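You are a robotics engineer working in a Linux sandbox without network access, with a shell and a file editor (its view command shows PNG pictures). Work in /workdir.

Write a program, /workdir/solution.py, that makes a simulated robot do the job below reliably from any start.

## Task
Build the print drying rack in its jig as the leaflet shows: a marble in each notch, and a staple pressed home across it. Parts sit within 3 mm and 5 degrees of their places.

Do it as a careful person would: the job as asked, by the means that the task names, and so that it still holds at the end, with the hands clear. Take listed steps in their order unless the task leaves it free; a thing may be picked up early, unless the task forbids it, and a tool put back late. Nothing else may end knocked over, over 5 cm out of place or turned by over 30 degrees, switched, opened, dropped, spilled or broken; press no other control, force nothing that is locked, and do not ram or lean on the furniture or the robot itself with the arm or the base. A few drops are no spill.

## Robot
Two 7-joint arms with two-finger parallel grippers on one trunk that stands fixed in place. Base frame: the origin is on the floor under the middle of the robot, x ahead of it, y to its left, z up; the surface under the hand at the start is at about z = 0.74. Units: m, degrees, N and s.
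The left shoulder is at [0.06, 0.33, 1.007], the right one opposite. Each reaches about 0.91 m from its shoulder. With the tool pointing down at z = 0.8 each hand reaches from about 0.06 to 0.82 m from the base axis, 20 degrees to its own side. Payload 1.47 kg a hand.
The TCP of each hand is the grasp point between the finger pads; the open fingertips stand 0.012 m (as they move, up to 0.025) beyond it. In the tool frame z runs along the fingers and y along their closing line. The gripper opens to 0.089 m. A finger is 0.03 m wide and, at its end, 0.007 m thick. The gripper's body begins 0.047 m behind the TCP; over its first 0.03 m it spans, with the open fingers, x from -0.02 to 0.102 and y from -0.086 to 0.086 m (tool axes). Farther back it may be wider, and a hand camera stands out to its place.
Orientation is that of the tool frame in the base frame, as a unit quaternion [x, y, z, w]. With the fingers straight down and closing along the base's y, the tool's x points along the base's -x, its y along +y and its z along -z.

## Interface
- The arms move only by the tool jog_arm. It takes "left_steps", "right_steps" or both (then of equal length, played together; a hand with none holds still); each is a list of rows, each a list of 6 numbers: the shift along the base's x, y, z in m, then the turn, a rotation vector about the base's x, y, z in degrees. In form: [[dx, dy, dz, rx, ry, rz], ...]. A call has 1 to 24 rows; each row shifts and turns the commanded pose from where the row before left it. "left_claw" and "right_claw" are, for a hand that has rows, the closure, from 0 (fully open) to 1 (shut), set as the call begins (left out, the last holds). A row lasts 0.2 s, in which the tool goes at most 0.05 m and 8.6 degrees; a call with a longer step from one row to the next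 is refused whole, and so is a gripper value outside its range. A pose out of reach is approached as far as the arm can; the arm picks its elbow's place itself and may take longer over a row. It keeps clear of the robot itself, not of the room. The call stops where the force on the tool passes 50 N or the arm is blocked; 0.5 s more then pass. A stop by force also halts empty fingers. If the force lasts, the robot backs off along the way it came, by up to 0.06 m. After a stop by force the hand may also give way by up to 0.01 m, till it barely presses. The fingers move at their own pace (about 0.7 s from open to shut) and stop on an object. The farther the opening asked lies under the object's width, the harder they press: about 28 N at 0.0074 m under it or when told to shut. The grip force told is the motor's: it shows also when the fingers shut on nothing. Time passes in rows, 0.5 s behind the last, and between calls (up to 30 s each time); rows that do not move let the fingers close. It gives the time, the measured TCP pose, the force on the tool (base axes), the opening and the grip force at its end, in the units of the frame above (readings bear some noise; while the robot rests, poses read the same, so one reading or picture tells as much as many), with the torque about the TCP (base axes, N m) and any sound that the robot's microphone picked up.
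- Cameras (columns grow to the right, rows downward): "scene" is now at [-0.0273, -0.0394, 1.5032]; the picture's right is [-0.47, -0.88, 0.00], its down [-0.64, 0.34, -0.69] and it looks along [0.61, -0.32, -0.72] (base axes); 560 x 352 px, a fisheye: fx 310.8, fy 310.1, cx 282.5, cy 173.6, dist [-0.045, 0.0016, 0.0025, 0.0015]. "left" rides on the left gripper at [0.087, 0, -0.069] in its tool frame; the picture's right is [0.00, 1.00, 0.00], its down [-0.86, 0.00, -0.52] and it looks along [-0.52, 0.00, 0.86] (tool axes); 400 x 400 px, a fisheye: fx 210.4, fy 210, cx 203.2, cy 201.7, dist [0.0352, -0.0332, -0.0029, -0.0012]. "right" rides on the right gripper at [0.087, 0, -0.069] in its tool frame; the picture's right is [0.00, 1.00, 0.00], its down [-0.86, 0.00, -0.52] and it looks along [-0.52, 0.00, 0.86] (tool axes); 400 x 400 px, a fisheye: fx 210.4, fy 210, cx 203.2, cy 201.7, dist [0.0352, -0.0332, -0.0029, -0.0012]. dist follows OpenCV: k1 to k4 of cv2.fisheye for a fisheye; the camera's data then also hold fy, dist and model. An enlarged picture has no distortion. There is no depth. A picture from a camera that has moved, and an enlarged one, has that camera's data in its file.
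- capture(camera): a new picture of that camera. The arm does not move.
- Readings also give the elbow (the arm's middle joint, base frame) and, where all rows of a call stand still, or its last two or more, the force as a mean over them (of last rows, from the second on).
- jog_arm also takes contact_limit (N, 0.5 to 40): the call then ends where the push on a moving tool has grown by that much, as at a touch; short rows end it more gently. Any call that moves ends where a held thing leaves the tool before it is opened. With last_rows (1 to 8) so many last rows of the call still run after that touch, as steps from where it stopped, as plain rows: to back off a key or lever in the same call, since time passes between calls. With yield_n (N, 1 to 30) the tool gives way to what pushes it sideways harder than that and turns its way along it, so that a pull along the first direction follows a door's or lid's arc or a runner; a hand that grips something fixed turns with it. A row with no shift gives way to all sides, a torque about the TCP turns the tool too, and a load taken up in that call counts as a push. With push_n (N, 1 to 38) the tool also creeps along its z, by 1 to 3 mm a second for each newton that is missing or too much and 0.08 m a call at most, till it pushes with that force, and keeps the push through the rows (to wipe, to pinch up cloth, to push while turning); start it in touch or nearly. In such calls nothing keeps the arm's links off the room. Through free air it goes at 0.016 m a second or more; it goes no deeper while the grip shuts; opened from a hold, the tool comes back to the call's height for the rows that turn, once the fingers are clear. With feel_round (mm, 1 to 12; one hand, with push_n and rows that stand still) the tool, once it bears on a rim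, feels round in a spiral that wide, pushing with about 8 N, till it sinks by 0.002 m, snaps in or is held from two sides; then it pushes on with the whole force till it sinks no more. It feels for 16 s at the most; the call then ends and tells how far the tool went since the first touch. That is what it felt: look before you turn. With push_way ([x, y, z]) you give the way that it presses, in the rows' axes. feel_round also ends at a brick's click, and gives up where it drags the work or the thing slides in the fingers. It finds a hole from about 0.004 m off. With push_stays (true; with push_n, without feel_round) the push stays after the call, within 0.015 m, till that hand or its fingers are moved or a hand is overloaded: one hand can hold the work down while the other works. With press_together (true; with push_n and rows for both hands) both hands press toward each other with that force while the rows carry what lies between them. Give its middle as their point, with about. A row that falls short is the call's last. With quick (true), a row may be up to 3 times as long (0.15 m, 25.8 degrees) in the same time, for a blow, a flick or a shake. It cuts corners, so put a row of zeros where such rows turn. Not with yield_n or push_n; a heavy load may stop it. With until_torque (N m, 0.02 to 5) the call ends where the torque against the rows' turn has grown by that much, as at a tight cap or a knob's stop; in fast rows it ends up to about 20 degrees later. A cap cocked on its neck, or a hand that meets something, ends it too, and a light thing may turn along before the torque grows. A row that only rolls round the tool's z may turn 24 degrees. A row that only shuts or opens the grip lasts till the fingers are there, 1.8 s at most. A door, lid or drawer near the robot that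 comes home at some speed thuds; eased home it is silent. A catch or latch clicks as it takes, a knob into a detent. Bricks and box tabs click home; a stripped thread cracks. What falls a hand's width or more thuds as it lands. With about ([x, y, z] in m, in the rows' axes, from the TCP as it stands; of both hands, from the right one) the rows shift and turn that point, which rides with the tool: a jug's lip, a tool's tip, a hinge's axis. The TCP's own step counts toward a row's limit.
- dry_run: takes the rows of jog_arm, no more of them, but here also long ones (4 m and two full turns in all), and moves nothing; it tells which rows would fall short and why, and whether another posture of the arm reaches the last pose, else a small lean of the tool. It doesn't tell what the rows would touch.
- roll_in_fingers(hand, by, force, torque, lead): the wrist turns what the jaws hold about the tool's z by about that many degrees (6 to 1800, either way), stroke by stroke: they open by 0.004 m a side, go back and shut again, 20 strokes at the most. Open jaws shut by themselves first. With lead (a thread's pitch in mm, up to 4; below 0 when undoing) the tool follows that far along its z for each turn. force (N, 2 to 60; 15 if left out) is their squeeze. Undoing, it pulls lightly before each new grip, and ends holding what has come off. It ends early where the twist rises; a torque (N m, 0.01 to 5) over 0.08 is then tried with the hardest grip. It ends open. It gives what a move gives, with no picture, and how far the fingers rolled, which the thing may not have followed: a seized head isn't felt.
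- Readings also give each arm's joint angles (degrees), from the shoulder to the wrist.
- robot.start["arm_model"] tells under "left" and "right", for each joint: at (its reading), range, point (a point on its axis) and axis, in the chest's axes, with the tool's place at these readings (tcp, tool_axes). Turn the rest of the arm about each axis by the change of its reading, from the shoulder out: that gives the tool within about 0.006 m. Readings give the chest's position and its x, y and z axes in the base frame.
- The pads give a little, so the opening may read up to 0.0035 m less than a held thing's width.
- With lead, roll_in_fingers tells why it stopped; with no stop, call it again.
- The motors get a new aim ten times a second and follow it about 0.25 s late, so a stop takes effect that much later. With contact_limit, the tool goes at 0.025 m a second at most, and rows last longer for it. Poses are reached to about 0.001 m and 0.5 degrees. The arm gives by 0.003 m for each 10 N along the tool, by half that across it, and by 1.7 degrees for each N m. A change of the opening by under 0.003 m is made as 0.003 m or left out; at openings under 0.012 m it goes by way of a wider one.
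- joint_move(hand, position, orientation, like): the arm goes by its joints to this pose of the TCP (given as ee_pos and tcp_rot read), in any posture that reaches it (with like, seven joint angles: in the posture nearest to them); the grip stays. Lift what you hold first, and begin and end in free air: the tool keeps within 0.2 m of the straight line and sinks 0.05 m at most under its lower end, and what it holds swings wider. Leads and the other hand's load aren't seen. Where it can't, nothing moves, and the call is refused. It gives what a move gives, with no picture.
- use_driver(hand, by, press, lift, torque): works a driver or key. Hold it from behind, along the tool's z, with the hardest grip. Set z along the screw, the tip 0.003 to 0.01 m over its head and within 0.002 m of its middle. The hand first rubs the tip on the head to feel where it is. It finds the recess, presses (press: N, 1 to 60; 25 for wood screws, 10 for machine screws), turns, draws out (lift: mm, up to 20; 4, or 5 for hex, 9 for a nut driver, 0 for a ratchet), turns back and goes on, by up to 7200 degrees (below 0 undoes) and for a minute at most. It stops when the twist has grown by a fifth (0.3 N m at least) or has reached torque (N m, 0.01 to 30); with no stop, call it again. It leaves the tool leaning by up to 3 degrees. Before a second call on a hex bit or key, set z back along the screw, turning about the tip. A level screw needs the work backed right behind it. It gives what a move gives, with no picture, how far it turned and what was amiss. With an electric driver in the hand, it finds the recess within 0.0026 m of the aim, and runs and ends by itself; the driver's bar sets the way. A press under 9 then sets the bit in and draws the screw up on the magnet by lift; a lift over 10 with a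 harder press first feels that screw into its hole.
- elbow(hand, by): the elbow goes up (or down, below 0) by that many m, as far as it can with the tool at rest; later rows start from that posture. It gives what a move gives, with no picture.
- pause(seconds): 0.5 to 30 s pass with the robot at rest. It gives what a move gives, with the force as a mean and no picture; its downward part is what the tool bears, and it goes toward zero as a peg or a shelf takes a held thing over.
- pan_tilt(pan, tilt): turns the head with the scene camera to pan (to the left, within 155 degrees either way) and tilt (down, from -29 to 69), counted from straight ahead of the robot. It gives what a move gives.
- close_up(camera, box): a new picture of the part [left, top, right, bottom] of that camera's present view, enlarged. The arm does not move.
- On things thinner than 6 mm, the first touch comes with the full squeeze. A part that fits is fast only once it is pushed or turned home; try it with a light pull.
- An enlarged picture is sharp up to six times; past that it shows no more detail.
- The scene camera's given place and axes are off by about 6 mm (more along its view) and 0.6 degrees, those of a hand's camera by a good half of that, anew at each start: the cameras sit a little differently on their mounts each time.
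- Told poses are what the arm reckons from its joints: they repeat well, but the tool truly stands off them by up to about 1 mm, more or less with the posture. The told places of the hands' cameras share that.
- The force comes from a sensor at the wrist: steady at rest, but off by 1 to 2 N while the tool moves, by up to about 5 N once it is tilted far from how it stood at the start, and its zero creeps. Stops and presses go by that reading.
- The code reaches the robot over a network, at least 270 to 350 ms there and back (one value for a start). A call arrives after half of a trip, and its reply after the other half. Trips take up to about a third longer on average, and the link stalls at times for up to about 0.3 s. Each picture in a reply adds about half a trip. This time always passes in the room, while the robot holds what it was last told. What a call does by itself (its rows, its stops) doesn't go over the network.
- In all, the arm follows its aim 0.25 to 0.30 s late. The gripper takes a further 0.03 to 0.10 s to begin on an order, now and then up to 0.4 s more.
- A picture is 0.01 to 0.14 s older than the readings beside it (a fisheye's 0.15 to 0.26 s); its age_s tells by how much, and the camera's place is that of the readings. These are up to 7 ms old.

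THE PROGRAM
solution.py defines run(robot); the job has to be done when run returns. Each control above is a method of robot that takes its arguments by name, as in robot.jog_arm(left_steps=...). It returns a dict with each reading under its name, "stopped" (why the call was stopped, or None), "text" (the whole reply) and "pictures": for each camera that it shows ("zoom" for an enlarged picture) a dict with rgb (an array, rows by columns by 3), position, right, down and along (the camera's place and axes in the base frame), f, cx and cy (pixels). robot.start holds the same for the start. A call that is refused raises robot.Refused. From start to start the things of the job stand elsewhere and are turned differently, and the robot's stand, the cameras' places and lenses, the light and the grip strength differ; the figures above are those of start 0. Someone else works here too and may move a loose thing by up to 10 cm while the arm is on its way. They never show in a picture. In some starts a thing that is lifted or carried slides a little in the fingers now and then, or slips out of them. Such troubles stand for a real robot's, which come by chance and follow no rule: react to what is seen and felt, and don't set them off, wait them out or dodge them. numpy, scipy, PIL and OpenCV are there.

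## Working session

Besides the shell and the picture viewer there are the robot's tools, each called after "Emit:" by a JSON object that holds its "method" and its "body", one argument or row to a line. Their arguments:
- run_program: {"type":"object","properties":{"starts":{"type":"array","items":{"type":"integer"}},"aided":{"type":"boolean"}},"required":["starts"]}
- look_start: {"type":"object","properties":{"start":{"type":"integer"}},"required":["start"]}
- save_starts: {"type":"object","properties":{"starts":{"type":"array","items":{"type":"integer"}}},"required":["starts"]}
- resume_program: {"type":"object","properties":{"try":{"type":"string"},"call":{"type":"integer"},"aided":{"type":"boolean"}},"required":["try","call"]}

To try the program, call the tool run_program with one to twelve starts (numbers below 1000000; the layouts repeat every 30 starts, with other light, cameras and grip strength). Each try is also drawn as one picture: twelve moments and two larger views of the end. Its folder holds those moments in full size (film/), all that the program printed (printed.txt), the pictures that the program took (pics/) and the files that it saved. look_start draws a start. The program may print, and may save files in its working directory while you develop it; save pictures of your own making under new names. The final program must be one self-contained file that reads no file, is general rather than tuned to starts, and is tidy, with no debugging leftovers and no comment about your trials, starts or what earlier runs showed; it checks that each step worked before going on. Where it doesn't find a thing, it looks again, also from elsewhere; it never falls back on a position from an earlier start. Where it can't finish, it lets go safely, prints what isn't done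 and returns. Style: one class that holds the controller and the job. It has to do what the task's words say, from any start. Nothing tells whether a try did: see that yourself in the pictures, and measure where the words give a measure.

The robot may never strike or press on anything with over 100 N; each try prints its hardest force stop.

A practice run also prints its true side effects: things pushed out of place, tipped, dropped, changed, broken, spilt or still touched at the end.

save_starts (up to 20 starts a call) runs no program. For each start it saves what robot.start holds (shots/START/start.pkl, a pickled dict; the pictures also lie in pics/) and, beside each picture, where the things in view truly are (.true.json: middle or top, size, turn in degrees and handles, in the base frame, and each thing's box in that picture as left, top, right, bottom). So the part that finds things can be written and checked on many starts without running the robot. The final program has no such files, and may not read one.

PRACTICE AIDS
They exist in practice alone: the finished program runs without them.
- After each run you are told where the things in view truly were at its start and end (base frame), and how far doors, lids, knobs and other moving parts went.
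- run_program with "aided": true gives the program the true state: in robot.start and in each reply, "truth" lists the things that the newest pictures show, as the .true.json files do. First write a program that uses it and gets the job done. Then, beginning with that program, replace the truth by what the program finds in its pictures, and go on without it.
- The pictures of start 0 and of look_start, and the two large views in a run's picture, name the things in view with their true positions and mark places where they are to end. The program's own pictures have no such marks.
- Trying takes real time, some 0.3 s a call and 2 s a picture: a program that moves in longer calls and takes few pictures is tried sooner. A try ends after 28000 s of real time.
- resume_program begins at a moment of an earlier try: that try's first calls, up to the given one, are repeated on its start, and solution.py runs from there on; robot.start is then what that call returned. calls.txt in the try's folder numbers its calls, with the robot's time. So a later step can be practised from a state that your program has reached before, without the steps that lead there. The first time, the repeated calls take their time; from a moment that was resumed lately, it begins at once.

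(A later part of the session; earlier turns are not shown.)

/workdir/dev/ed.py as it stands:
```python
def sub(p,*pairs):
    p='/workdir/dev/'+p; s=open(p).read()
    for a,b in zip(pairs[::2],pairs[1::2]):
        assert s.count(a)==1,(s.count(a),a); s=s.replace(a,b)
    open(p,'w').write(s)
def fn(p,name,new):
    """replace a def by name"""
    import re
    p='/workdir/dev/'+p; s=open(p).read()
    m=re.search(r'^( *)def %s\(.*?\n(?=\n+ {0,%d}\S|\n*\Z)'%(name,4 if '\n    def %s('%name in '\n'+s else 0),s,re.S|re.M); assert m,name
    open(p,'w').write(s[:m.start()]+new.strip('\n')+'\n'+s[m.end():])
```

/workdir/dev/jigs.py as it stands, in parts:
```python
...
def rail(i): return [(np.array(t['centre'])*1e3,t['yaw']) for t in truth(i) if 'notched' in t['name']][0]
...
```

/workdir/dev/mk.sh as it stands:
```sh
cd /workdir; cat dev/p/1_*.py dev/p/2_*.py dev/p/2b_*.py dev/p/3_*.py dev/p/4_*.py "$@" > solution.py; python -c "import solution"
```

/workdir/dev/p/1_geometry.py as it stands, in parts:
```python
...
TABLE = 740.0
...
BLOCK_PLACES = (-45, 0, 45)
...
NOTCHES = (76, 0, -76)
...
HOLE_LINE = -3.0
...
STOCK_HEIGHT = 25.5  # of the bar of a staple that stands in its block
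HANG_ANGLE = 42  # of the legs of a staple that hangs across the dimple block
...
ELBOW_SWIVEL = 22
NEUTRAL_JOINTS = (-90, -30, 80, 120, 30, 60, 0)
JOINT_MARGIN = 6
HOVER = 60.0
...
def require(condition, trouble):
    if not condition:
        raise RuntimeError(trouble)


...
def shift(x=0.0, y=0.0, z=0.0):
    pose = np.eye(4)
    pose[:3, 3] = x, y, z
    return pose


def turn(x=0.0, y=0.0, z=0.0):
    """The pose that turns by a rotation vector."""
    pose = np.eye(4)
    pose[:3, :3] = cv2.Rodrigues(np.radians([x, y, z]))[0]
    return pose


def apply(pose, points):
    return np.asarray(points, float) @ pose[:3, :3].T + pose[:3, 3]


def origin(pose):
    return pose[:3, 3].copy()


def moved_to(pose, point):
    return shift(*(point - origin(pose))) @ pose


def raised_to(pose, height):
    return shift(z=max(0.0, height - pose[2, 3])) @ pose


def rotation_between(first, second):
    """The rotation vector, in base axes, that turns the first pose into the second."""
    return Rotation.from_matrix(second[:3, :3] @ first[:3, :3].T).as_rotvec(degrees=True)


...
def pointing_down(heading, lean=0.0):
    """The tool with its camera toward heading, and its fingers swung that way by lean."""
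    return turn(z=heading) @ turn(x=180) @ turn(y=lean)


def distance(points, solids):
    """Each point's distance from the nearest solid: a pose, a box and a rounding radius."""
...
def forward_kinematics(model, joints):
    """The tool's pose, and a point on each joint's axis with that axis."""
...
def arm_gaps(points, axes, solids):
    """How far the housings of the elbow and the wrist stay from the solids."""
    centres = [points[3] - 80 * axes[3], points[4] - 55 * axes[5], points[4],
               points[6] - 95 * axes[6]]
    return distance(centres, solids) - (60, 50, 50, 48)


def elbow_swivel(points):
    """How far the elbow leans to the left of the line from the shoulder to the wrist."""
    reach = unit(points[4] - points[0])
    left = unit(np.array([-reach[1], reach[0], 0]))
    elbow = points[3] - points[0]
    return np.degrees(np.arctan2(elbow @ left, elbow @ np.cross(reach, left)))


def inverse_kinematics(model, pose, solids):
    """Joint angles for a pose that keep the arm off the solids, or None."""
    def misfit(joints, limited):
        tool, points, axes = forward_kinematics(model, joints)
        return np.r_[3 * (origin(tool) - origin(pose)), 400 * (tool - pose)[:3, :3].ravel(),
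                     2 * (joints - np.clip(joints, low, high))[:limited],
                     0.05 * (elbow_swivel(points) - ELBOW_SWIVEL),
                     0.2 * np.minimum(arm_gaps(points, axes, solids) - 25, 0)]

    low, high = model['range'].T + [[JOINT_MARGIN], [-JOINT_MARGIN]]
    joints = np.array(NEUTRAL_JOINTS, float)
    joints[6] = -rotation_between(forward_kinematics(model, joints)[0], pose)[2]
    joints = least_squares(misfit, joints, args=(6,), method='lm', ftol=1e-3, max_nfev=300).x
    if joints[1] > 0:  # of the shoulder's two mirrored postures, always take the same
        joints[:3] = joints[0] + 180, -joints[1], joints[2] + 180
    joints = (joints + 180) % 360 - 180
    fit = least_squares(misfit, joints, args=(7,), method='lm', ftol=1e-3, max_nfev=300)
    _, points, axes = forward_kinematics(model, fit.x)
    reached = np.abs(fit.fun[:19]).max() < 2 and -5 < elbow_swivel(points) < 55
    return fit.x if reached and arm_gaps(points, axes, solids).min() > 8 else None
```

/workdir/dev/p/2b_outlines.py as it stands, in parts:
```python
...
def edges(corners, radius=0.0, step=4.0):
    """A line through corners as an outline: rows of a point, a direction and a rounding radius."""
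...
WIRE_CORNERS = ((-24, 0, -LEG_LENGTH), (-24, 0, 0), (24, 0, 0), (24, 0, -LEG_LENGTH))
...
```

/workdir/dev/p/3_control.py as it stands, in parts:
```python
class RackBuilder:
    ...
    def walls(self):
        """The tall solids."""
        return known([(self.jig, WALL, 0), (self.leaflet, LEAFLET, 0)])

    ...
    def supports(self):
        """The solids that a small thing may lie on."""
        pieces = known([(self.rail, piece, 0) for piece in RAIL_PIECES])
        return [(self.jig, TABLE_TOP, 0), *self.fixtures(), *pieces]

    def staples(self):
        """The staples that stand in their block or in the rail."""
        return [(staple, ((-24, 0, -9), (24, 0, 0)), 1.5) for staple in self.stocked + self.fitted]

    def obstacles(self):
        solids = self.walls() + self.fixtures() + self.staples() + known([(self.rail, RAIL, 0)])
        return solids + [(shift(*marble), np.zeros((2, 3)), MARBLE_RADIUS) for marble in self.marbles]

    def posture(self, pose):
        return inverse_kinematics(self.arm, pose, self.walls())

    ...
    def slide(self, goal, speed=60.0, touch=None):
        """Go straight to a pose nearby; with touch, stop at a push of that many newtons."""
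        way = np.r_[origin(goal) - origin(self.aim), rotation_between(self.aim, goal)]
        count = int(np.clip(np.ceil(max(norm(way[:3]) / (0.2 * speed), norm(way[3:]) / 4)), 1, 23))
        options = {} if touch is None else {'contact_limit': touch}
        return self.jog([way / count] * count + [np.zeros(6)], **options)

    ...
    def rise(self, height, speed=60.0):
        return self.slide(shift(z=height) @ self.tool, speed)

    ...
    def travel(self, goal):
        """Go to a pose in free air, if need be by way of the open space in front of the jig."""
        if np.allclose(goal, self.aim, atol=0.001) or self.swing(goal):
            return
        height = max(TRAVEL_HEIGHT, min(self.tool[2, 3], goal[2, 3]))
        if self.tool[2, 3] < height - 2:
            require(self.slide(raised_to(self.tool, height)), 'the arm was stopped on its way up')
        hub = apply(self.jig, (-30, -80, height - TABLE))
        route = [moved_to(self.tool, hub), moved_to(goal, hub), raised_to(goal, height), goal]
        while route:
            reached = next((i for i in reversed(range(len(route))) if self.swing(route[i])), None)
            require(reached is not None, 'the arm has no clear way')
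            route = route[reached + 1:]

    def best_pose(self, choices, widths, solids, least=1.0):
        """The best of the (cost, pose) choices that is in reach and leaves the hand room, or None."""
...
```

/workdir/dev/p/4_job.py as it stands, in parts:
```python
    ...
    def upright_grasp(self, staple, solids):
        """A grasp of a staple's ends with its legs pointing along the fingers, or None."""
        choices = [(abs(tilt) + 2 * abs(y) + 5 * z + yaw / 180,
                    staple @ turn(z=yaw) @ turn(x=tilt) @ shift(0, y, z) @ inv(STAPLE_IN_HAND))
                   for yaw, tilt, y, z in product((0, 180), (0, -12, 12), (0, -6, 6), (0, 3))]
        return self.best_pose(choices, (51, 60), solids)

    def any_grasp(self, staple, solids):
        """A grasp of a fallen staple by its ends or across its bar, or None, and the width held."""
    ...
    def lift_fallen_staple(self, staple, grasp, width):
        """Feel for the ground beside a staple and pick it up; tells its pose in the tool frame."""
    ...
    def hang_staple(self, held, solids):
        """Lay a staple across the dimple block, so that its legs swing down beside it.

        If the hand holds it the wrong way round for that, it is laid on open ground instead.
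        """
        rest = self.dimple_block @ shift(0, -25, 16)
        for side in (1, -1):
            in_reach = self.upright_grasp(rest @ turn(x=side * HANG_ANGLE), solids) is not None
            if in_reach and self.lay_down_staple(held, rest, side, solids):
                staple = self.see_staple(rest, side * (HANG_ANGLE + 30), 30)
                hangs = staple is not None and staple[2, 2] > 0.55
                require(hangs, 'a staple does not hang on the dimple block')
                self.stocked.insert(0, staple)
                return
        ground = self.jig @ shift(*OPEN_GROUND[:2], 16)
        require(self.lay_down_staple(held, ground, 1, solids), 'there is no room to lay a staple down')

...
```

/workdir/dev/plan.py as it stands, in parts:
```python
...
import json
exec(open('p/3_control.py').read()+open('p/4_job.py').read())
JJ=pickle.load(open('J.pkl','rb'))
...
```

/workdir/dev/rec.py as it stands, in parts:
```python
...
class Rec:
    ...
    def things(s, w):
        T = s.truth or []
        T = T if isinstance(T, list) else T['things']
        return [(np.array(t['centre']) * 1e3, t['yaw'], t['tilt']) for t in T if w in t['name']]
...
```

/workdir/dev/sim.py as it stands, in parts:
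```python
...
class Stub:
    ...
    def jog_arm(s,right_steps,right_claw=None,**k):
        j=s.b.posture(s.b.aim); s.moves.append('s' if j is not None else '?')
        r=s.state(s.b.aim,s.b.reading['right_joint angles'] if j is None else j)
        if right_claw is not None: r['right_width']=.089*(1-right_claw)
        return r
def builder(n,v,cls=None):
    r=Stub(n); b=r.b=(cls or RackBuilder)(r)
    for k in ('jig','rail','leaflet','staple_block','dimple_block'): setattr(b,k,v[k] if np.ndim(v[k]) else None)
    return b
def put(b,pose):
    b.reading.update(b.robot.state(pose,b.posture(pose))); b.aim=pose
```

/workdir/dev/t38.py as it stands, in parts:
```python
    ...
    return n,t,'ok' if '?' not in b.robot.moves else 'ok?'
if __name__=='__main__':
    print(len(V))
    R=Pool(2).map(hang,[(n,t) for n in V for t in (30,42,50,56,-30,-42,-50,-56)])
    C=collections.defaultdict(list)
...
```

```bash
cd /workdir/dev; cp -r p p_v3; grep -n "NEUTRAL_JOINTS\|inverse_kinematics" p/*.py; python - <<'E'
from ed import *
sub('p/1_geometry.py',"NEUTRAL_JOINTS = (-90, -30, 80, 120, 30, 60, 0)\n",
"SEED_POSTURES = ((-90, -30, 80, 120, 30, 60, 0), (-90, -30, 80, 140, 110, 40, 0))\n")
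fn('p/1_geometry.py','inverse_kinematics','''
def inverse_kinematics(model, pose, solids):
    """Joint angles for a pose that keep the arm off the solids, or None."""
    def misfit(joints, limited):
        tool, points, axes = forward_kinematics(model, joints)
        return np.r_[3 * (origin(tool) - origin(pose)), 400 * (tool - pose)[:3, :3].ravel(),
                     2 * (joints - np.clip(joints, low, high))[:limited],
                     0.05 * (elbow_swivel(points) - ELBOW_SWIVEL),
                     0.2 * np.minimum(arm_gaps(points, axes, solids) - 25, 0)]

    low, high = model['range'].T + [[JOINT_MARGIN], [-JOINT_MARGIN]]
    for joints in np.array(SEED_POSTURES, float):
        joints[6] = -rotation_between(forward_kinematics(model, joints)[0], pose)[2]
        joints = least_squares(misfit, joints, args=(6,), method='lm', ftol=1e-3, max_nfev=300).x
        if joints[1] > 0:  # of the shoulder's two mirrored postures, always take the same
            joints[:3] = joints[0] + 180, -joints[1], joints[2] + 180
        joints = (joints + 180) % 360 - 180
        fit = least_squares(misfit, joints, args=(7,), method='lm', ftol=1e-3, max_nfev=300)
        _, points, axes = forward_kinematics(model, fit.x)
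        reached = np.abs(fit.fun[:19]).max() < 2 and -5 < elbow_swivel(points) < 55
        if reached and arm_gaps(points, axes, solids).min() > 8:
            return fit.x
    return None
''')
sub('p/3_control.py',"""        hub = apply(self.jig, (-30, -80, height - TABLE))
        route = [moved_to(self.tool, hub), moved_to(goal, hub), raised_to(goal, height), goal]
""","""        hub = apply(self.jig, (-30, -80, height + 30 - TABLE))
        route = [moved_to(self.tool, hub), moved_to(goal, hub), raised_to(goal, height + 50),
                 raised_to(goal, height), goal]
""")
E
sed -i 's/(30,42,50,56,-30,-42,-50,-56)/(35,42,47,52,-35,-42,-47,-52)/' t38.py; time python t38.py
```

```text
p/1_geometry.py:50:NEUTRAL_JOINTS = (-90, -30, 80, 120, 30, 60, 0)
p/1_geometry.py:206:def inverse_kinematics(model, pose, solids):
p/1_geometry.py:216:    joints = np.array(NEUTRAL_JOINTS, float)
p/3_control.py:73:        return inverse_kinematics(self.arm, pose, self.walls())
30
ok 215 
side unused 16 [(2, -35), (2, -42), (2, -47), (2, -52), (24, -35), (24, -42), (24, -47), (24, -52), (10, 35), (10, 42), (10, 47), (10, 52), (12, 35), (12, 42), (12, 47), (12, 52)]
no grasp 9 [(8, -47), (8, -52), (7, -47), (7, -52), (20, -47), (20, -52), (14, -52), (15, -52), (29, -52)]
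real	2m30.940s
user	4m40.597s
sys	0m0.305s
```

```bash
cd /workdir/dev; python - <<'E'
from ed import *
sub('p/4_job.py',"""            in_reach = self.upright_grasp(rest @ turn(x=side * HANG_ANGLE), solids) is not None
""","""            in_reach = self.upright_grasp(rest @ turn(x=side * (HANG_ANGLE + 8)), solids) is not None
""")
E
cat > t41.py <<'E'
from t38 import *
class A(RackBuilder):
    def holds(s,w): return True
    def set_fingers(s,w): s.reading['right_width']=max(w,s.held_w)/1e3
    held_w=0
    def see_staple(s,guess,*a):
        s.held_w=0; s.set_fingers(70)
        for side in (90,270):
            pose=s.best_pose([(abs(y)/20,guess@pointing_down(side+y)@shift(-20,0,-80)) for y in range(-80,81,20)],(70,),s.obstacles(),8)
            require(pose is not None,'no view'); s.travel(pose)
        return guess@turn(x=np.sign(a[0])*44) if a else None
def one(k):
    rng=np.random.default_rng(k); n=list(V)[k%30]; b=builder(n,V[n],A); c=rng.integers(3); where=('block','block','mat','rail')[rng.integers(4)]
    b.fitted=[b.rail@shift(x,HOLE_LINE,1.5) for x in NOTCHES[:c]]; b.stocked=[b.staple_block@shift(0,y,STOCK_HEIGHT) for y in BLOCK_PLACES[c+1:]]
    while 1:
        if where=='block': g=b.staple_block@shift(rng.uniform(-20,20),rng.uniform(-55,55),19.5)
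        elif where=='mat': g=b.jig@shift(rng.uniform(-260,0),rng.uniform(-150,60),1.5)
        else: g=b.rail@shift(rng.uniform(-105,-20),rng.uniform(-10,15),1.5)
        g=g@turn(z=rng.uniform(0,360))@shift(0,-6); st=g@turn(x=90)
        if distance(apply(st,edges(WIRE_CORNERS,step=4)[:,:3]),b.supports()+b.staples()+b.walls()).min()>1.3: break
    put(b,b.jig@shift(10,-20,230)@pointing_down(285,3) if b.posture(b.jig@shift(10,-20,230)@pointing_down(285,3)) is not None else b.jig@shift(0,-130,190)@pointing_down(270,10))
    stage='see'
    try:
        b.see_staple(g); solids=b.walls()+b.supports()+b.staples(); stage='grasp'
        grasp,w=b.any_grasp(st,solids); require(grasp is not None,'drag'); b.held_w=w; stage='lift'
        held=b.lift_fallen_staple(st,grasp,w); held=inv(grasp)@st; stage='hang'; m=len(b.stocked)
        b.hang_staple(held,solids); r='hung' if len(b.stocked)>m else 'laid on ground'
    except RuntimeError as e: r=stage+': '+str(e)
    return k,where,r+('?' if '?' in b.robot.moves else '')
if __name__=='__main__':
    C=collections.defaultdict(list)
    for k,w,r in Pool(2).map(one,range(int(sys.argv[1]),int(sys.argv[2])),1): C[r].append((k,w))
    for k in C: print(k,len(C[k]),C[k] if k!='hung' else '')
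E
time timeout 560 python t41.py 0 120
```

```text
hung 120 
real	2m20.711s
user	4m31.856s
sys	0m0.337s
```

```bash
cd /workdir/dev; cat > e12.py <<'E'


class Aided(RackBuilder):
    dropped=(); forgot=0
    def see_staple(s,guess,*a):
        st=super().see_staple(guess,*a); T=s.robot.things('staple')
        if T:
            x=min(T,key=lambda t:norm(t[0]-origin(guess)))
            print('SEEN true',apply(inv(s.jig),x[0]),x[1:],'est',None if st is None else (apply(st,(0,0,-9))-x[0],np.degrees(np.arccos(st[2,2])).round()))
        return st
    def fit_staple(s,notch):
        if not s.forgot: s.forgot=1; s.stocked.pop(0)
        return super().fit_staple(notch)
    def insert_staple(s,holes,held):
        if len(s.fitted)!=2 or s.dropped: return super().insert_staple(holes,held)
        s.dropped=1; rng=np.random.default_rng(int(abs(s.tool[0,3])*100))
        s.slide(shift(-8,0,-12)@s.tool@turn(y=rng.choice([12,-12]))@turn(z=rng.uniform(-20,20))); s.set_fingers(62); s.rise(30); s.set_fingers(35); print('DROP')
        require(0,'dropped')
E
bash mk.sh dev/e12.py dev/rec.py; cat dl.sh
```

```text
for d in /workdir/runs/$1_start${2:-*}; do echo == $d; grep -h "^DROP\|^SEEN\|SETBACK\|FIT see_staple\|stroke>slide.*STOP\|snap\|Error" $d/log.txt | sed 's/array//g; s/np.float64//g; s/  */ /g; s/.*stroke>slide.*/stroke/; s/ at \[.*//; s/.*heard.*snap.*/snap/; s/ FIT see_staple [0-9]* \([0-9.]*\).*/\1/; s/\(DROP[a-z ]* [0-9].[0-9]\)[0-9]*/\1/; s/[()]//g; s/SEEN true//; s/SETBACK dropped//' | cut -c1-130 | head -${3:-40} | tr '\n' ';' ; echo; done
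```

Emit:
{"method": "run_program", "body": {
  "starts": [265,248,260,254,251,266,241,247],
  "aided": true
}}

```text
start 265: the program ran to its end; ended at 1093 s after 504 calls; force stops 0; side effects: none; picture: runs/037_start265/film.png
truly, at the start (base frame, m): notched rail middle [0.385, -0.319, 0.753], turned 90.0 degrees; blue marble middle [0.609, -0.312, 0.75], turned -150.0 degrees; blue marble middle [0.623, -0.467, 0.75], turned -80.0 degrees; blue marble middle [0.61, -0.396, 0.75], turned 156.0 degrees; wire staple middle [0.45, -0.105, 0.757], turned -90.0 degrees; wire staple middle [0.495, -0.105, 0.757], turned -90.0 degrees; wire staple middle [0.54, -0.105, 0.757], turned -90.0 degrees; blue bundle middle [0.515, 0.005, 0.748], turned 0.0 degrees; white sample box right front ear middle [0.428, 0.087, 0.741], turned to -0.0 degrees (shut 90.0, open 0.0); white sample box right side middle [0.515, 0.087, 0.741], turned to 0.0 degrees (shut 90.0, open 0.0); white sample box right back ear middle [0.603, 0.087, 0.741], turned to 0.0 degrees (shut 90.0, open 0.0); white sample box wall top middle [0.397, 0.24, 0.741], turned to -0.0 degrees (shut 90.0, open 0.0); white sample box inner wall middle [0.368, 0.24, 0.741], turned to -0.0 degrees (shut 90.0, open 0.0); white sample box front wall middle [0.427, 0.24, 0.741], turned to -0.0 degrees (shut 90.0, open 0.0)
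truly, at the end (base frame, m): notched rail middle [0.535, -0.305, 0.762], turned -90.0 degrees; blue marble middle [0.533, -0.226, 0.763], turned -60.0 degrees; blue marble middle [0.533, -0.379, 0.763], turned -81.0 degrees; blue marble middle [0.532, -0.303, 0.763], turned -114.0 degrees; wire staple middle [0.532, -0.381, 0.768], turned -90.0 degrees; wire staple middle [0.532, -0.305, 0.768], turned -90.0 degrees; wire staple middle [0.532, -0.229, 0.768], turned -90.0 degrees; drying rack leaflet middle [0.799, -0.309, 0.873], turned -78.0 degrees; white sample box inner wall middle [0.368, 0.24, 0.741], turned to -0.0 degrees (shut 90.0, open 0.0); white sample box wall top middle [0.397, 0.24, 0.741], turned to -0.0 degrees (shut 90.0, open 0.0); white sample box front wall middle [0.427, 0.24, 0.741], turned to -0.0 degrees (shut 90.0, open 0.0); white sample box left front ear middle [0.428, 0.393, 0.741], turned to -0.0 degrees (shut 90.0, open 0.0); blue bundle middle [0.515, 0.005, 0.748], turned 0.0 degrees; white sample box middle [0.515, 0.24, 0.741], turned -90.0 degrees; white sample box left side middle [0.515, 0.393, 0.741], turned to 0.0 degrees (shut 90.0, open 0.0); white sample box right front ear middle [0.428, 0.087, 0.741], turned to -0.0 degrees (shut 90.0, open 0.0)
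truly, parts that move: white sample box right front ear turns from 90 (shut) to 0 (open) degrees: -0 at the start, -0 to -0 on the way, -0 at the end; white sample box right side turns from 90 (shut) to 0 (open) degrees: 0 at the start, 0 to 0 on the way, 0 at the end; white sample box right back ear turns from 90 (shut) to 0 (open) degrees: 0 at the start, 0 to 0 on the way, 0 at the end; white sample box wall top turns from 90 (shut) to 0 (open) degrees: -0 at the start, -0 to -0 on the way, -0 at the end; white sample box inner wall turns from 90 (shut) to 0 (open) degrees: -0 at the start, -0 to -0 on the way, -0 at the end; white sample box front wall turns from 90 (shut) to 0 (open) degrees: -0 at the start, -0 to -0 on the way, -0 at the end; white sample box left front ear turns from 90 (shut) to 0 (open) degrees: -0 at the start, -0 to -0 on the way, -0 at the end; white sample box left side turns from 90 (shut) to 0 (open) degrees: 0 at the start, 0 to 0 on the way, 0 at the end
504;1092.7;a staple does not hang on the dimple block;a staple does not hang on the dimple block;a staple does not hang on the dimple block;dropped;a staple does not hang on the dimple block

start 248: the program ran to its end; ended at 984 s after 473 calls; force stops 0; side effects: none; picture: runs/037_start248/film.png
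truly, at the start (base frame, m): notched rail middle [0.516, -0.27, 0.753], turned -91.0 degrees; blue marble middle [0.573, -0.227, 0.75], turned -168.0 degrees; blue marble middle [0.556, -0.498, 0.75], turned -135.0 degrees; blue marble middle [0.445, -0.298, 0.75], turned -134.0 degrees; wire staple middle [0.55, -0.055, 0.757], turned -90.0 degrees; wire staple middle [0.595, -0.055, 0.757], turned -90.0 degrees; blue bundle middle [0.615, 0.055, 0.748], turned 0.0 degrees; white sample box right front ear middle [0.528, 0.137, 0.741], turned to -0.0 degrees (shut 90.0, open 0.0); white sample box right side middle [0.615, 0.137, 0.741], turned to 0.0 degrees (shut 90.0, open 0.0); white sample box right back ear middle [0.703, 0.137, 0.741], turned to 0.0 degrees (shut 90.0, open 0.0); white sample box front wall middle [0.527, 0.29, 0.741], turned to -0.0 degrees (shut 90.0, open 0.0); white sample box wall top middle [0.497, 0.29, 0.741], turned to -0.0 degrees (shut 90.0, open 0.0); white sample box inner wall middle [0.468, 0.29, 0.741], turned to -0.0 degrees (shut 90.0, open 0.0); white sample box middle [0.615, 0.29, 0.741], turned -90.0 degrees; white sample box right lid wing middle [0.789, 0.149, 0.741], turned to 0.0 degrees (shut 90.0, open 0.0); white sample box back wall middle [0.703, 0.29, 0.741], turned to -0.0 degrees (shut 90.0, open 0.0)
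truly, at the end (base frame, m): notched rail middle [0.635, -0.255, 0.762], turned -90.0 degrees; blue marble middle [0.633, -0.177, 0.763], turned -78.0 degrees; blue marble middle [0.633, -0.253, 0.763], turned 43.0 degrees; blue marble middle [0.633, -0.329, 0.763], turned -134.0 degrees; wire staple middle [0.633, -0.331, 0.768], turned 90.0 degrees; wire staple middle [0.632, -0.255, 0.768], turned -90.0 degrees; wire staple middle [0.632, -0.179, 0.768], turned -90.0 degrees; drying rack leaflet middle [0.871, -0.306, 0.873], turned -86.0 degrees; white sample box inner wall middle [0.468, 0.29, 0.741], turned to -0.0 degrees (shut 90.0, open 0.0); white sample box wall top middle [0.497, 0.29, 0.741], turned to -0.0 degrees (shut 90.0, open 0.0); blue bundle middle [0.615, 0.055, 0.748], turned 0.0 degrees; white sample box front wall middle [0.527, 0.29, 0.741], turned to -0.0 degrees (shut 90.0, open 0.0); white sample box right front ear middle [0.528, 0.137, 0.741], turned to -0.0 degrees (shut 90.0, open 0.0); white sample box left front ear middle [0.528, 0.443, 0.741], turned to -0.0 degrees (shut 90.0, open 0.0); white sample box middle [0.615, 0.29, 0.741], turned -90.0 degrees; white sample box right side middle [0.615, 0.137, 0.741], turned to 0.0 degrees (shut 90.0, open 0.0)
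truly, parts that move: white sample box right front ear turns from 90 (shut) to 0 (open) degrees: -0 at the start, -0 to -0 on the way, -0 at the end; white sample box right side turns from 90 (shut) to 0 (open) degrees: 0 at the start, 0 to 0 on the way, 0 at the end; white sample box right back ear turns from 90 (shut) to 0 (open) degrees: 0 at the start, 0 to 0 on the way, 0 at the end; white sample box front wall turns from 90 (shut) to 0 (open) degrees: -0 at the start, -0 to -0 on the way, -0 at the end; white sample box wall top turns from 90 (shut) to 0 (open) degrees: -0 at the start, -0 to -0 on the way, -0 at the end; white sample box inner wall turns from 90 (shut) to 0 (open) degrees: -0 at the start, -0 to -0 on the way, -0 at the end; white sample box right lid wing turns from 90 (shut) to 0 (open) degrees: 0 at the start, 0 to 0 on the way, 0 at the end; white sample box back wall turns from 90 (shut) to 0 (open) degrees: -0 at the start, -0 to -0 on the way, -0 at the end
473;984.1;the rail is no longer where it was;a staple does not hang on the dimple block;the fingers cannot get at a part;the fingers cannot get at a part;the fingers cannot get at a part;dropped;a fallen staple did not stay in the fingers

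start 260: the program ran to its end; ended at 725 s after 306 calls; force stops 0; side effects: none; picture: runs/037_start260/film.png
truly, at the start (base frame, m): notched rail middle [0.547, -0.254, 0.753], turned -90.0 degrees; blue marble middle [0.495, -0.415, 0.75], turned 178.0 degrees; blue marble middle [0.439, -0.192, 0.75], turned 146.0 degrees; blue marble middle [0.697, -0.522, 0.75], turned -47.0 degrees; wire staple middle [0.55, -0.055, 0.757], turned -90.0 degrees; wire staple middle [0.595, -0.055, 0.757], turned -90.0 degrees; white sample box right front ear middle [0.528, 0.137, 0.741], turned to -0.0 degrees (shut 90.0, open 0.0); blue bundle middle [0.615, 0.055, 0.748], turned 0.0 degrees; white sample box right side middle [0.615, 0.137, 0.741], turned to 0.0 degrees (shut 90.0, open 0.0); white sample box wall top middle [0.497, 0.29, 0.741], turned to -0.0 degrees (shut 90.0, open 0.0); white sample box inner wall middle [0.468, 0.29, 0.741], turned to -0.0 degrees (shut 90.0, open 0.0); white sample box front wall middle [0.527, 0.29, 0.741], turned to -0.0 degrees (shut 90.0, open 0.0); white sample box right back ear middle [0.703, 0.137, 0.741], turned to 0.0 degrees (shut 90.0, open 0.0); white sample box middle [0.615, 0.29, 0.741], turned -90.0 degrees; white sample box back wall middle [0.703, 0.29, 0.741], turned to -0.0 degrees (shut 90.0, open 0.0); white sample box right lid wing middle [0.789, 0.149, 0.741], turned to 0.0 degrees (shut 90.0, open 0.0)
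truly, at the end (base frame, m): notched rail middle [0.636, -0.254, 0.762], turned -90.0 degrees; blue marble middle [0.632, -0.252, 0.763], turned 133.0 degrees; blue marble middle [0.632, -0.328, 0.763], turned 146.0 degrees; blue marble middle [0.632, -0.176, 0.763], turned 136.0 degrees; wire staple middle [0.633, -0.33, 0.768], turned -90.0 degrees; wire staple middle [0.633, -0.254, 0.768], turned -91.0 degrees; wire staple middle [0.633, -0.178, 0.768], turned 90.0 degrees; drying rack leaflet middle [0.886, -0.211, 0.873], turned -103.0 degrees; white sample box inner wall middle [0.468, 0.29, 0.741], turned to -0.0 degrees (shut 90.0, open 0.0); white sample box wall top middle [0.497, 0.29, 0.741], turned to -0.0 degrees (shut 90.0, open 0.0); blue bundle middle [0.615, 0.055, 0.748], turned 0.0 degrees; white sample box front wall middle [0.527, 0.29, 0.741], turned to -0.0 degrees (shut 90.0, open 0.0); white sample box right front ear middle [0.528, 0.137, 0.741], turned to -0.0 degrees (shut 90.0, open 0.0); white sample box left front ear middle [0.528, 0.443, 0.741], turned to -0.0 degrees (shut 90.0, open 0.0); white sample box middle [0.615, 0.29, 0.741], turned -90.0 degrees; white sample box right side middle [0.615, 0.137, 0.741], turned to 0.0 degrees (shut 90.0, open 0.0)
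truly, parts that move: white sample box right front ear turns from 90 (shut) to 0 (open) degrees: -0 at the start, -0 to -0 on the way, -0 at the end; white sample box right side turns from 90 (shut) to 0 (open) degrees: 0 at the start, 0 to 0 on the way, 0 at the end; white sample box wall top turns from 90 (shut) to 0 (open) degrees: -0 at the start, -0 to -0 on the way, -0 at the end; white sample box inner wall turns from 90 (shut) to 0 (open) degrees: -0 at the start, -0 to -0 on the way, -0 at the end; white sample box front wall turns from 90 (shut) to 0 (open) degrees: -0 at the start, -0 to -0 on the way, -0 at the end; white sample box right back ear turns from 90 (shut) to 0 (open) degrees: 0 at the start, 0 to 0 on the way, 0 at the end; white sample box back wall turns from 90 (shut) to 0 (open) degrees: -0 at the start, -0 to -0 on the way, -0 at the end; white sample box right lid wing turns from 90 (shut) to 0 (open) degrees: 0 at the start, 0 to 0 on the way, 0 at the end
306;725.2;dropped

start 254: the program ran to its end; ended at 562 s after 305 calls; force stops 0; side effects: none; picture: runs/037_start254/film.png
truly, at the start (base frame, m): notched rail middle [0.543, -0.213, 0.753], turned -93.0 degrees; blue marble middle [0.664, -0.462, 0.75], turned -146.0 degrees; blue marble middle [0.746, -0.316, 0.75], turned 152.0 degrees; blue marble middle [0.571, -0.454, 0.75], turned 120.0 degrees; wire staple middle [0.55, -0.005, 0.757], turned -90.0 degrees; wire staple middle [0.64, -0.005, 0.757], turned -90.0 degrees; white sample box right front ear middle [0.528, 0.187, 0.741], turned to -0.0 degrees (shut 90.0, open 0.0); blue bundle middle [0.615, 0.105, 0.748], turned 0.0 degrees; white sample box right side middle [0.615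, 0.187, 0.741], turned to 0.0 degrees (shut 90.0, open 0.0); white sample box right back ear middle [0.703, 0.187, 0.741], turned to 0.0 degrees (shut 90.0, open 0.0); white sample box wall top middle [0.497, 0.34, 0.741], turned to -0.0 degrees (shut 90.0, open 0.0); white sample box inner wall middle [0.468, 0.34, 0.741], turned to -0.0 degrees (shut 90.0, open 0.0); white sample box front wall middle [0.527, 0.34, 0.741], turned to -0.0 degrees (shut 90.0, open 0.0); white sample box middle [0.615, 0.34, 0.741], turned -90.0 degrees; white sample box right lid wing middle [0.79, 0.199, 0.741], turned to 0.0 degrees (shut 90.0, open 0.0); white sample box back wall middle [0.704, 0.34, 0.741], turned to -0.0 degrees (shut 90.0, open 0.0)
truly, at the end (base frame, m): notched rail middle [0.635, -0.204, 0.762], turned -90.0 degrees; blue marble middle [0.633, -0.202, 0.763], turned 33.0 degrees; blue marble middle [0.633, -0.125, 0.763], turned -117.0 degrees; blue marble middle [0.633, -0.278, 0.763], turned -59.0 degrees; wire staple middle [0.568, -0.395, 0.751], turned 90.0 degrees; wire staple middle [0.595, -0.005, 0.757], turned -90.0 degrees; wire staple middle [0.64, -0.005, 0.757], turned -90.0 degrees; drying rack leaflet middle [0.853, -0.126, 0.873], turned -88.0 degrees; blue bundle middle [0.615, 0.105, 0.748], turned 0.0 degrees; white sample box right side middle [0.615, 0.187, 0.741], turned to 0.0 degrees (shut 90.0, open 0.0); white sample box inner wall middle [0.468, 0.34, 0.741], turned to -0.0 degrees (shut 90.0, open 0.0); white sample box right back ear middle [0.703, 0.187, 0.741], turned to 0.0 degrees (shut 90.0, open 0.0); white sample box wall top middle [0.497, 0.34, 0.741], turned to -0.0 degrees (shut 90.0, open 0.0); white sample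 box right front ear middle [0.528, 0.187, 0.741], turned to -0.0 degrees (shut 90.0, open 0.0); white sample box front wall middle [0.527, 0.34, 0.741], turned to -0.0 degrees (shut 90.0, open 0.0); white sample box right lid wing middle [0.79, 0.199, 0.741], turned to 0.0 degrees (shut 90.0, open 0.0)
truly, parts that move: white sample box right front ear turns from 90 (shut) to 0 (open) degrees: -0 at the start, -0 to -0 on the way, -0 at the end; white sample box right side turns from 90 (shut) to 0 (open) degrees: 0 at the start, 0 to 0 on the way, 0 at the end; white sample box right back ear turns from 90 (shut) to 0 (open) degrees: 0 at the start, 0 to 0 on the way, 0 at the end; white sample box wall top turns from 90 (shut) to 0 (open) degrees: -0 at the start, -0 to -0 on the way, -0 at the end; white sample box inner wall turns from 90 (shut) to 0 (open) degrees: -0 at the start, -0 to -0 on the way, -0 at the end; white sample box front wall turns from 90 (shut) to 0 (open) degrees: -0 at the start, -0 to -0 on the way, -0 at the end; white sample box right lid wing turns from 90 (shut) to 0 (open) degrees: 0 at the start, 0 to 0 on the way, 0 at the end; white sample box back wall turns from 90 (shut) to 0 (open) degrees: -0 at the start, -0 to -0 on the way, -0 at the end
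305;561.8;a staple does not hang on the dimple block;the fingers cannot get at a part;the fingers cannot get at a part;the fingers cannot get at a part;the fingers cannot get at a part;the fingers cannot get at a part;the fingers cannot get at a part; as the fingers cannot get at a part. Not done: the right staple, the middle staple, the left staple, the last check.

start 251: the program ran to its end; ended at 1205 s after 556 calls; force stops 0; side effects: none; picture: runs/037_start251/film.png
truly, at the start (base frame, m): notched rail middle [0.39, -0.239, 0.753], turned -70.0 degrees; blue marble middle [0.52, -0.314, 0.759], turned 41.0 degrees; blue marble middle [0.527, -0.1, 0.759], turned -51.0 degrees; blue marble middle [0.61, -0.214, 0.75], turned -46.0 degrees; wire staple middle [0.45, -0.005, 0.757], turned -90.0 degrees; wire staple middle [0.495, -0.005, 0.757], turned -90.0 degrees; wire staple middle [0.54, -0.005, 0.757], turned -90.0 degrees; blue bundle middle [0.515, 0.105, 0.748], turned 0.0 degrees; white sample box right side middle [0.515, 0.187, 0.741], turned to 0.0 degrees (shut 90.0, open 0.0); white sample box right front ear middle [0.428, 0.187, 0.741], turned to -0.0 degrees (shut 90.0, open 0.0); white sample box right back ear middle [0.603, 0.187, 0.741], turned to 0.0 degrees (shut 90.0, open 0.0); white sample box right lid wing middle [0.69, 0.199, 0.741], turned to 0.0 degrees (shut 90.0, open 0.0); white sample box middle [0.515, 0.34, 0.741], turned -90.0 degrees; white sample box front wall middle [0.427, 0.34, 0.741], turned to -0.0 degrees (shut 90.0, open 0.0); white sample box wall top middle [0.397, 0.34, 0.741], turned to -0.0 degrees (shut 90.0, open 0.0); white sample box inner wall middle [0.368, 0.34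, 0.741], turned to -0.0 degrees (shut 90.0, open 0.0)
truly, at the end (base frame, m): notched rail middle [0.535, -0.205, 0.762], turned -90.0 degrees; blue marble middle [0.533, -0.201, 0.763], turned 74.0 degrees; blue marble middle [0.533, -0.278, 0.763], turned -69.0 degrees; blue marble middle [0.533, -0.126, 0.763], turned 44.0 degrees; wire staple middle [0.532, -0.281, 0.768], turned 90.0 degrees; wire staple middle [0.532, -0.205, 0.768], turned -90.0 degrees; wire staple middle [0.474, -0.395, 0.749], turned 90.0 degrees; white sample box inner wall middle [0.368, 0.34, 0.741], turned to -0.0 degrees (shut 90.0, open 0.0); white sample box wall top middle [0.397, 0.34, 0.741], turned to -0.0 degrees (shut 90.0, open 0.0); white sample box front wall middle [0.427, 0.34, 0.741], turned to -0.0 degrees (shut 90.0, open 0.0); white sample box right front ear middle [0.428, 0.187, 0.741], turned to -0.0 degrees (shut 90.0, open 0.0); white sample box middle [0.515, 0.34, 0.741], turned -90.0 degrees; white sample box right side middle [0.515, 0.187, 0.741], turned to 0.0 degrees (shut 90.0, open 0.0); blue bundle middle [0.515, 0.105, 0.748], turned 0.0 degrees; white sample box left front ear middle [0.428, 0.493, 0.741], turned to -0.0 degrees (shut 90.0, open 0.0); white sample box back wall middle [0.604, 0.34, 0.741], turned to -0.0 degrees (shut 90.0, open 0.0)
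truly, parts that move: white sample box right side turns from 90 (shut) to 0 (open) degrees: 0 at the start, 0 to 0 on the way, 0 at the end; white sample box right front ear turns from 90 (shut) to 0 (open) degrees: -0 at the start, -0 to -0 on the way, -0 at the end; white sample box right back ear turns from 90 (shut) to 0 (open) degrees: 0 at the start, 0 to 0 on the way, 0 at the end; white sample box right lid wing turns from 90 (shut) to 0 (open) degrees: 0 at the start, 0 to 0 on the way, 0 at the end; white sample box front wall turns from 90 (shut) to 0 (open) degrees: -0 at the start, -0 to -0 on the way, -0 at the end; white sample box wall top turns from 90 (shut) to 0 (open) degrees: -0 at the start, -0 to -0 on the way, -0 at the end; white sample box inner wall turns from 90 (shut) to 0 (open) degrees: -0 at the start, -0 to -0 on the way, -0 at the end; white sample box left front ear turns from 90 (shut) to 0 (open) degrees: -0 at the start, -0 to -0 on the way, -0 at the end
538;1205.2;a staple does not hang on the dimple block;a staple does not hang on the dimple block;a staple does not hang on the dimple block;a staple does not hang on the dimple block;dropped;the arm has no clear way;the arm has no clear way;the arm has no clear way;the arm has no clear way;the arm has no clear way;the arm has no clear way; as the arm has no clear way. Not done: the left staple, the last check.

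start 266: the program ran to its end; ended at 907 s after 416 calls; force stops 0; side effects: none; picture: runs/037_start266/film.png
truly, at the start (base frame, m): notched rail middle [0.429, -0.242, 0.753], turned -90.0 degrees; blue marble middle [0.575, -0.178, 0.759], turned -92.0 degrees; blue marble middle [0.641, -0.375, 0.75], turned -171.0 degrees; blue marble middle [0.523, -0.252, 0.75], turned 119.0 degrees; wire staple middle [0.5, -0.005, 0.757], turned -90.0 degrees; wire staple middle [0.545, -0.005, 0.757], turned -90.0 degrees; wire staple middle [0.59, -0.005, 0.757], turned -90.0 degrees; blue bundle middle [0.565, 0.105, 0.748], turned 0.0 degrees; white sample box right side middle [0.565, 0.187, 0.741], turned to 0.0 degrees (shut 90.0, open 0.0); white sample box right front ear middle [0.478, 0.187, 0.741], turned to -0.0 degrees (shut 90.0, open 0.0); white sample box right back ear middle [0.653, 0.187, 0.741], turned to 0.0 degrees (shut 90.0, open 0.0); white sample box right lid wing middle [0.74, 0.199, 0.741], turned to 0.0 degrees (shut 90.0, open 0.0); drying rack leaflet middle [0.845, -0.212, 0.873], turned -91.0 degrees; white sample box middle [0.565, 0.34, 0.741], turned -90.0 degrees; white sample box front wall middle [0.477, 0.34, 0.741], turned to -0.0 degrees (shut 90.0, open 0.0); white sample box back wall middle [0.654, 0.34, 0.741], turned to -0.0 degrees (shut 90.0, open 0.0)
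truly, at the end (base frame, m): notched rail middle [0.585, -0.205, 0.762], turned -90.0 degrees; blue marble middle [0.582, -0.278, 0.763], turned -89.0 degrees; blue marble middle [0.582, -0.203, 0.763], turned -96.0 degrees; blue marble middle [0.583, -0.126, 0.763], turned -151.0 degrees; wire staple middle [0.582, -0.281, 0.768], turned -90.0 degrees; wire staple middle [0.582, -0.205, 0.768], turned -90.0 degrees; wire staple middle [0.582, -0.129, 0.768], turned 90.0 degrees; drying rack leaflet middle [0.845, -0.212, 0.873], turned -91.0 degrees; white sample box inner wall middle [0.418, 0.34, 0.741], turned to -0.0 degrees (shut 90.0, open 0.0); white sample box wall top middle [0.447, 0.34, 0.741], turned to -0.0 degrees (shut 90.0, open 0.0); white sample box front wall middle [0.477, 0.34, 0.741], turned to -0.0 degrees (shut 90.0, open 0.0); white sample box right front ear middle [0.478, 0.187, 0.741], turned to -0.0 degrees (shut 90.0, open 0.0); blue bundle middle [0.565, 0.105, 0.748], turned 0.0 degrees; white sample box middle [0.565, 0.34, 0.741], turned -90.0 degrees; white sample box right side middle [0.565, 0.187, 0.741], turned to 0.0 degrees (shut 90.0, open 0.0); white sample box left front ear middle [0.478, 0.493, 0.741], turned to -0.0 degrees (shut 90.0, open 0.0)
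truly, parts that move: white sample box right side turns from 90 (shut) to 0 (open) degrees: 0 at the start, 0 to 0 on the way, 0 at the end; white sample box right front ear turns from 90 (shut) to 0 (open) degrees: -0 at the start, -0 to -0 on the way, -0 at the end; white sample box right back ear turns from 90 (shut) to 0 (open) degrees: 0 at the start, 0 to 0 on the way, 0 at the end; white sample box right lid wing turns from 90 (shut) to 0 (open) degrees: 0 at the start, 0 to 0 on the way, 0 at the end; white sample box front wall turns from 90 (shut) to 0 (open) degrees: -0 at the start, -0 to -0 on the way, -0 at the end; white sample box back wall turns from 90 (shut) to 0 (open) degrees: -0 at the start, -0 to -0 on the way, -0 at the end; white sample box inner wall turns from 90 (shut) to 0 (open) degrees: -0 at the start, -0 to -0 on the way, -0 at the end; white sample box wall top turns from 90 (shut) to 0 (open) degrees: -0 at the start, -0 to -0 on the way, -0 at the end
416;907.3;a staple does not hang on the dimple block;a staple does not hang on the dimple block;dropped

start 241: the program ran to its end; ended at 709 s after 312 calls; force stops 0; side effects: none; picture: runs/037_start241/film.png
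truly, at the start (base frame, m): notched rail middle [0.442, -0.258, 0.753], turned -114.0 degrees; blue marble middle [0.485, -0.497, 0.75], turned 150.0 degrees; blue marble middle [0.567, -0.483, 0.75], turned -164.0 degrees; blue marble middle [0.629, -0.496, 0.75], turned -125.0 degrees; wire staple middle [0.5, -0.055, 0.757], turned -90.0 degrees; wire staple middle [0.545, -0.055, 0.757], turned -90.0 degrees; wire staple middle [0.59, -0.055, 0.757], turned -90.0 degrees; blue bundle middle [0.565, 0.055, 0.748], turned 0.0 degrees; white sample box right front ear middle [0.478, 0.137, 0.741], turned to -0.0 degrees (shut 90.0, open 0.0); white sample box right side middle [0.565, 0.137, 0.741], turned to 0.0 degrees (shut 90.0, open 0.0); drying rack leaflet middle [0.792, -0.29, 0.873], turned -80.0 degrees
truly, at the end (base frame, m): notched rail middle [0.585, -0.255, 0.762], turned -90.0 degrees; blue marble middle [0.583, -0.252, 0.763], turned -29.0 degrees; blue marble middle [0.583, -0.176, 0.763], turned 16.0 degrees; blue marble middle [0.583, -0.329, 0.763], turned 54.0 degrees; wire staple middle [0.583, -0.331, 0.768], turned -90.0 degrees; wire staple middle [0.582, -0.255, 0.768], turned -90.0 degrees; wire staple middle [0.582, -0.179, 0.768], turned -89.0 degrees; drying rack leaflet middle [0.792, -0.29, 0.873], turned -80.0 degrees; white sample box inner wall middle [0.418, 0.29, 0.741], turned to -0.0 degrees (shut 90.0, open 0.0); white sample box wall top middle [0.447, 0.29, 0.741], turned to -0.0 degrees (shut 90.0, open 0.0); white sample box front wall middle [0.477, 0.29, 0.741], turned to -0.0 degrees (shut 90.0, open 0.0); blue bundle middle [0.565, 0.055, 0.748], turned 0.0 degrees; white sample box right front ear middle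 [0.478, 0.137, 0.741], turned to -0.0 degrees (shut 90.0, open 0.0); white sample box middle [0.565, 0.29, 0.741], turned -90.0 degrees; white sample box left front ear middle [0.478, 0.443, 0.741], turned to -0.0 degrees (shut 90.0, open 0.0); white sample box right side middle [0.565, 0.137, 0.741], turned to 0.0 degrees (shut 90.0, open 0.0)
truly, parts that move: white sample box right front ear turns from 90 (shut) to 0 (open) degrees: -0 at the start, -0 to -0 on the way, -0 at the end; white sample box right side turns from 90 (shut) to 0 (open) degrees: 0 at the start, 0 to 0 on the way, 0 at the end; white sample box inner wall turns from 90 (shut) to 0 (open) degrees: -0 at the start, -0 to -0 on the way, -0 at the end; white sample box wall top turns from 90 (shut) to 0 (open) degrees: -0 at the start, -0 to -0 on the way, -0 at the end; white sample box front wall turns from 90 (shut) to 0 (open) degrees: -0 at the start, -0 to -0 on the way, -0 at the end; white sample box left front ear turns from 90 (shut) to 0 (open) degrees: -0 at the start, -0 to -0 on the way, -0 at the end; white sample box left side turns from 90 (shut) to 0 (open) degrees: 0 at the start, 0 to 0 on the way, 0 at the end; white sample box back wall turns from 90 (shut) to 0 (open) degrees: -0 at the start, -0 to -0 on the way, -0 at the end
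312;708.5;the rail is no longer where it was;dropped

start 247: the program ran to its end; ended at 784 s after 355 calls; force stops 0; side effects: none; picture: runs/037_start247/film.png
truly, at the start (base frame, m): notched rail middle [0.474, -0.308, 0.753], turned 87.0 degrees; blue marble middle [0.568, -0.545, 0.75], turned -21.0 degrees; blue marble middle [0.599, -0.263, 0.759], turned -15.0 degrees; blue marble middle [0.571, -0.436, 0.75], turned -164.0 degrees; wire staple middle [0.55, -0.105, 0.757], turned -90.0 degrees; wire staple middle [0.595, -0.105, 0.757], turned -90.0 degrees; wire staple middle [0.64, -0.105, 0.757], turned -90.0 degrees; white sample box right front ear middle [0.528, 0.087, 0.741], turned to -0.0 degrees (shut 90.0, open 0.0); white sample box inner wall middle [0.468, 0.24, 0.741], turned to -0.0 degrees (shut 90.0, open 0.0); white sample box wall top middle [0.497, 0.24, 0.741], turned to -0.0 degrees (shut 90.0, open 0.0); blue bundle middle [0.615, 0.005, 0.748], turned 0.0 degrees; white sample box right side middle [0.615, 0.087, 0.741], turned to 0.0 degrees (shut 90.0, open 0.0); white sample box front wall middle [0.527, 0.24, 0.741], turned to -0.0 degrees (shut 90.0, open 0.0); drying rack leaflet middle [0.798, -0.345, 0.873], turned -92.0 degrees
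truly, at the end (base frame, m): notched rail middle [0.635, -0.305, 0.762], turned -90.0 degrees; blue marble middle [0.634, -0.303, 0.763], turned 159.0 degrees; blue marble middle [0.633, -0.378, 0.763], turned -12.0 degrees; blue marble middle [0.633, -0.226, 0.763], turned -74.0 degrees; wire staple middle [0.632, -0.381, 0.768], turned 90.0 degrees; wire staple middle [0.632, -0.305, 0.768], turned -90.0 degrees; wire staple middle [0.632, -0.229, 0.768], turned -90.0 degrees; drying rack leaflet middle [0.798, -0.345, 0.873], turned -92.0 degrees; white sample box inner wall middle [0.468, 0.24, 0.741], turned to -0.0 degrees (shut 90.0, open 0.0); white sample box wall top middle [0.497, 0.24, 0.741], turned to -0.0 degrees (shut 90.0, open 0.0); blue bundle middle [0.615, 0.005, 0.748], turned 0.0 degrees; white sample box front wall middle [0.527, 0.24, 0.741], turned to -0.0 degrees (shut 90.0, open 0.0); white sample box left front ear middle [0.528, 0.393, 0.741], turned to -0.0 degrees (shut 90.0, open 0.0); white sample box right front ear middle [0.528, 0.087, 0.741], turned to -0.0 degrees (shut 90.0, open 0.0); white sample box middle [0.615, 0.24, 0.741], turned -90.0 degrees; white sample box left side middle [0.615, 0.393, 0.741], turned to 0.0 degrees (shut 90.0, open 0.0)
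truly, parts that move: white sample box right front ear turns from 90 (shut) to 0 (open) degrees: -0 at the start, -0 to -0 on the way, -0 at the end; white sample box inner wall turns from 90 (shut) to 0 (open) degrees: -0 at the start, -0 to -0 on the way, -0 at the end; white sample box wall top turns from 90 (shut) to 0 (open) degrees: -0 at the start, -0 to -0 on the way, -0 at the end; white sample box right side turns from 90 (shut) to 0 (open) degrees: 0 at the start, 0 to 0 on the way, 0 at the end; white sample box front wall turns from 90 (shut) to 0 (open) degrees: -0 at the start, -0 to -0 on the way, -0 at the end; white sample box left front ear turns from 90 (shut) to 0 (open) degrees: -0 at the start, -0 to -0 on the way, -0 at the end; white sample box left side turns from 90 (shut) to 0 (open) degrees: 0 at the start, 0 to 0 on the way, 0 at the end; white sample box right back ear turns from 90 (shut) to 0 (open) degrees: 0 at the start, 0 to 0 on the way, 0 at the end
355;784.1;dropped;the arm was stopped on its way
```

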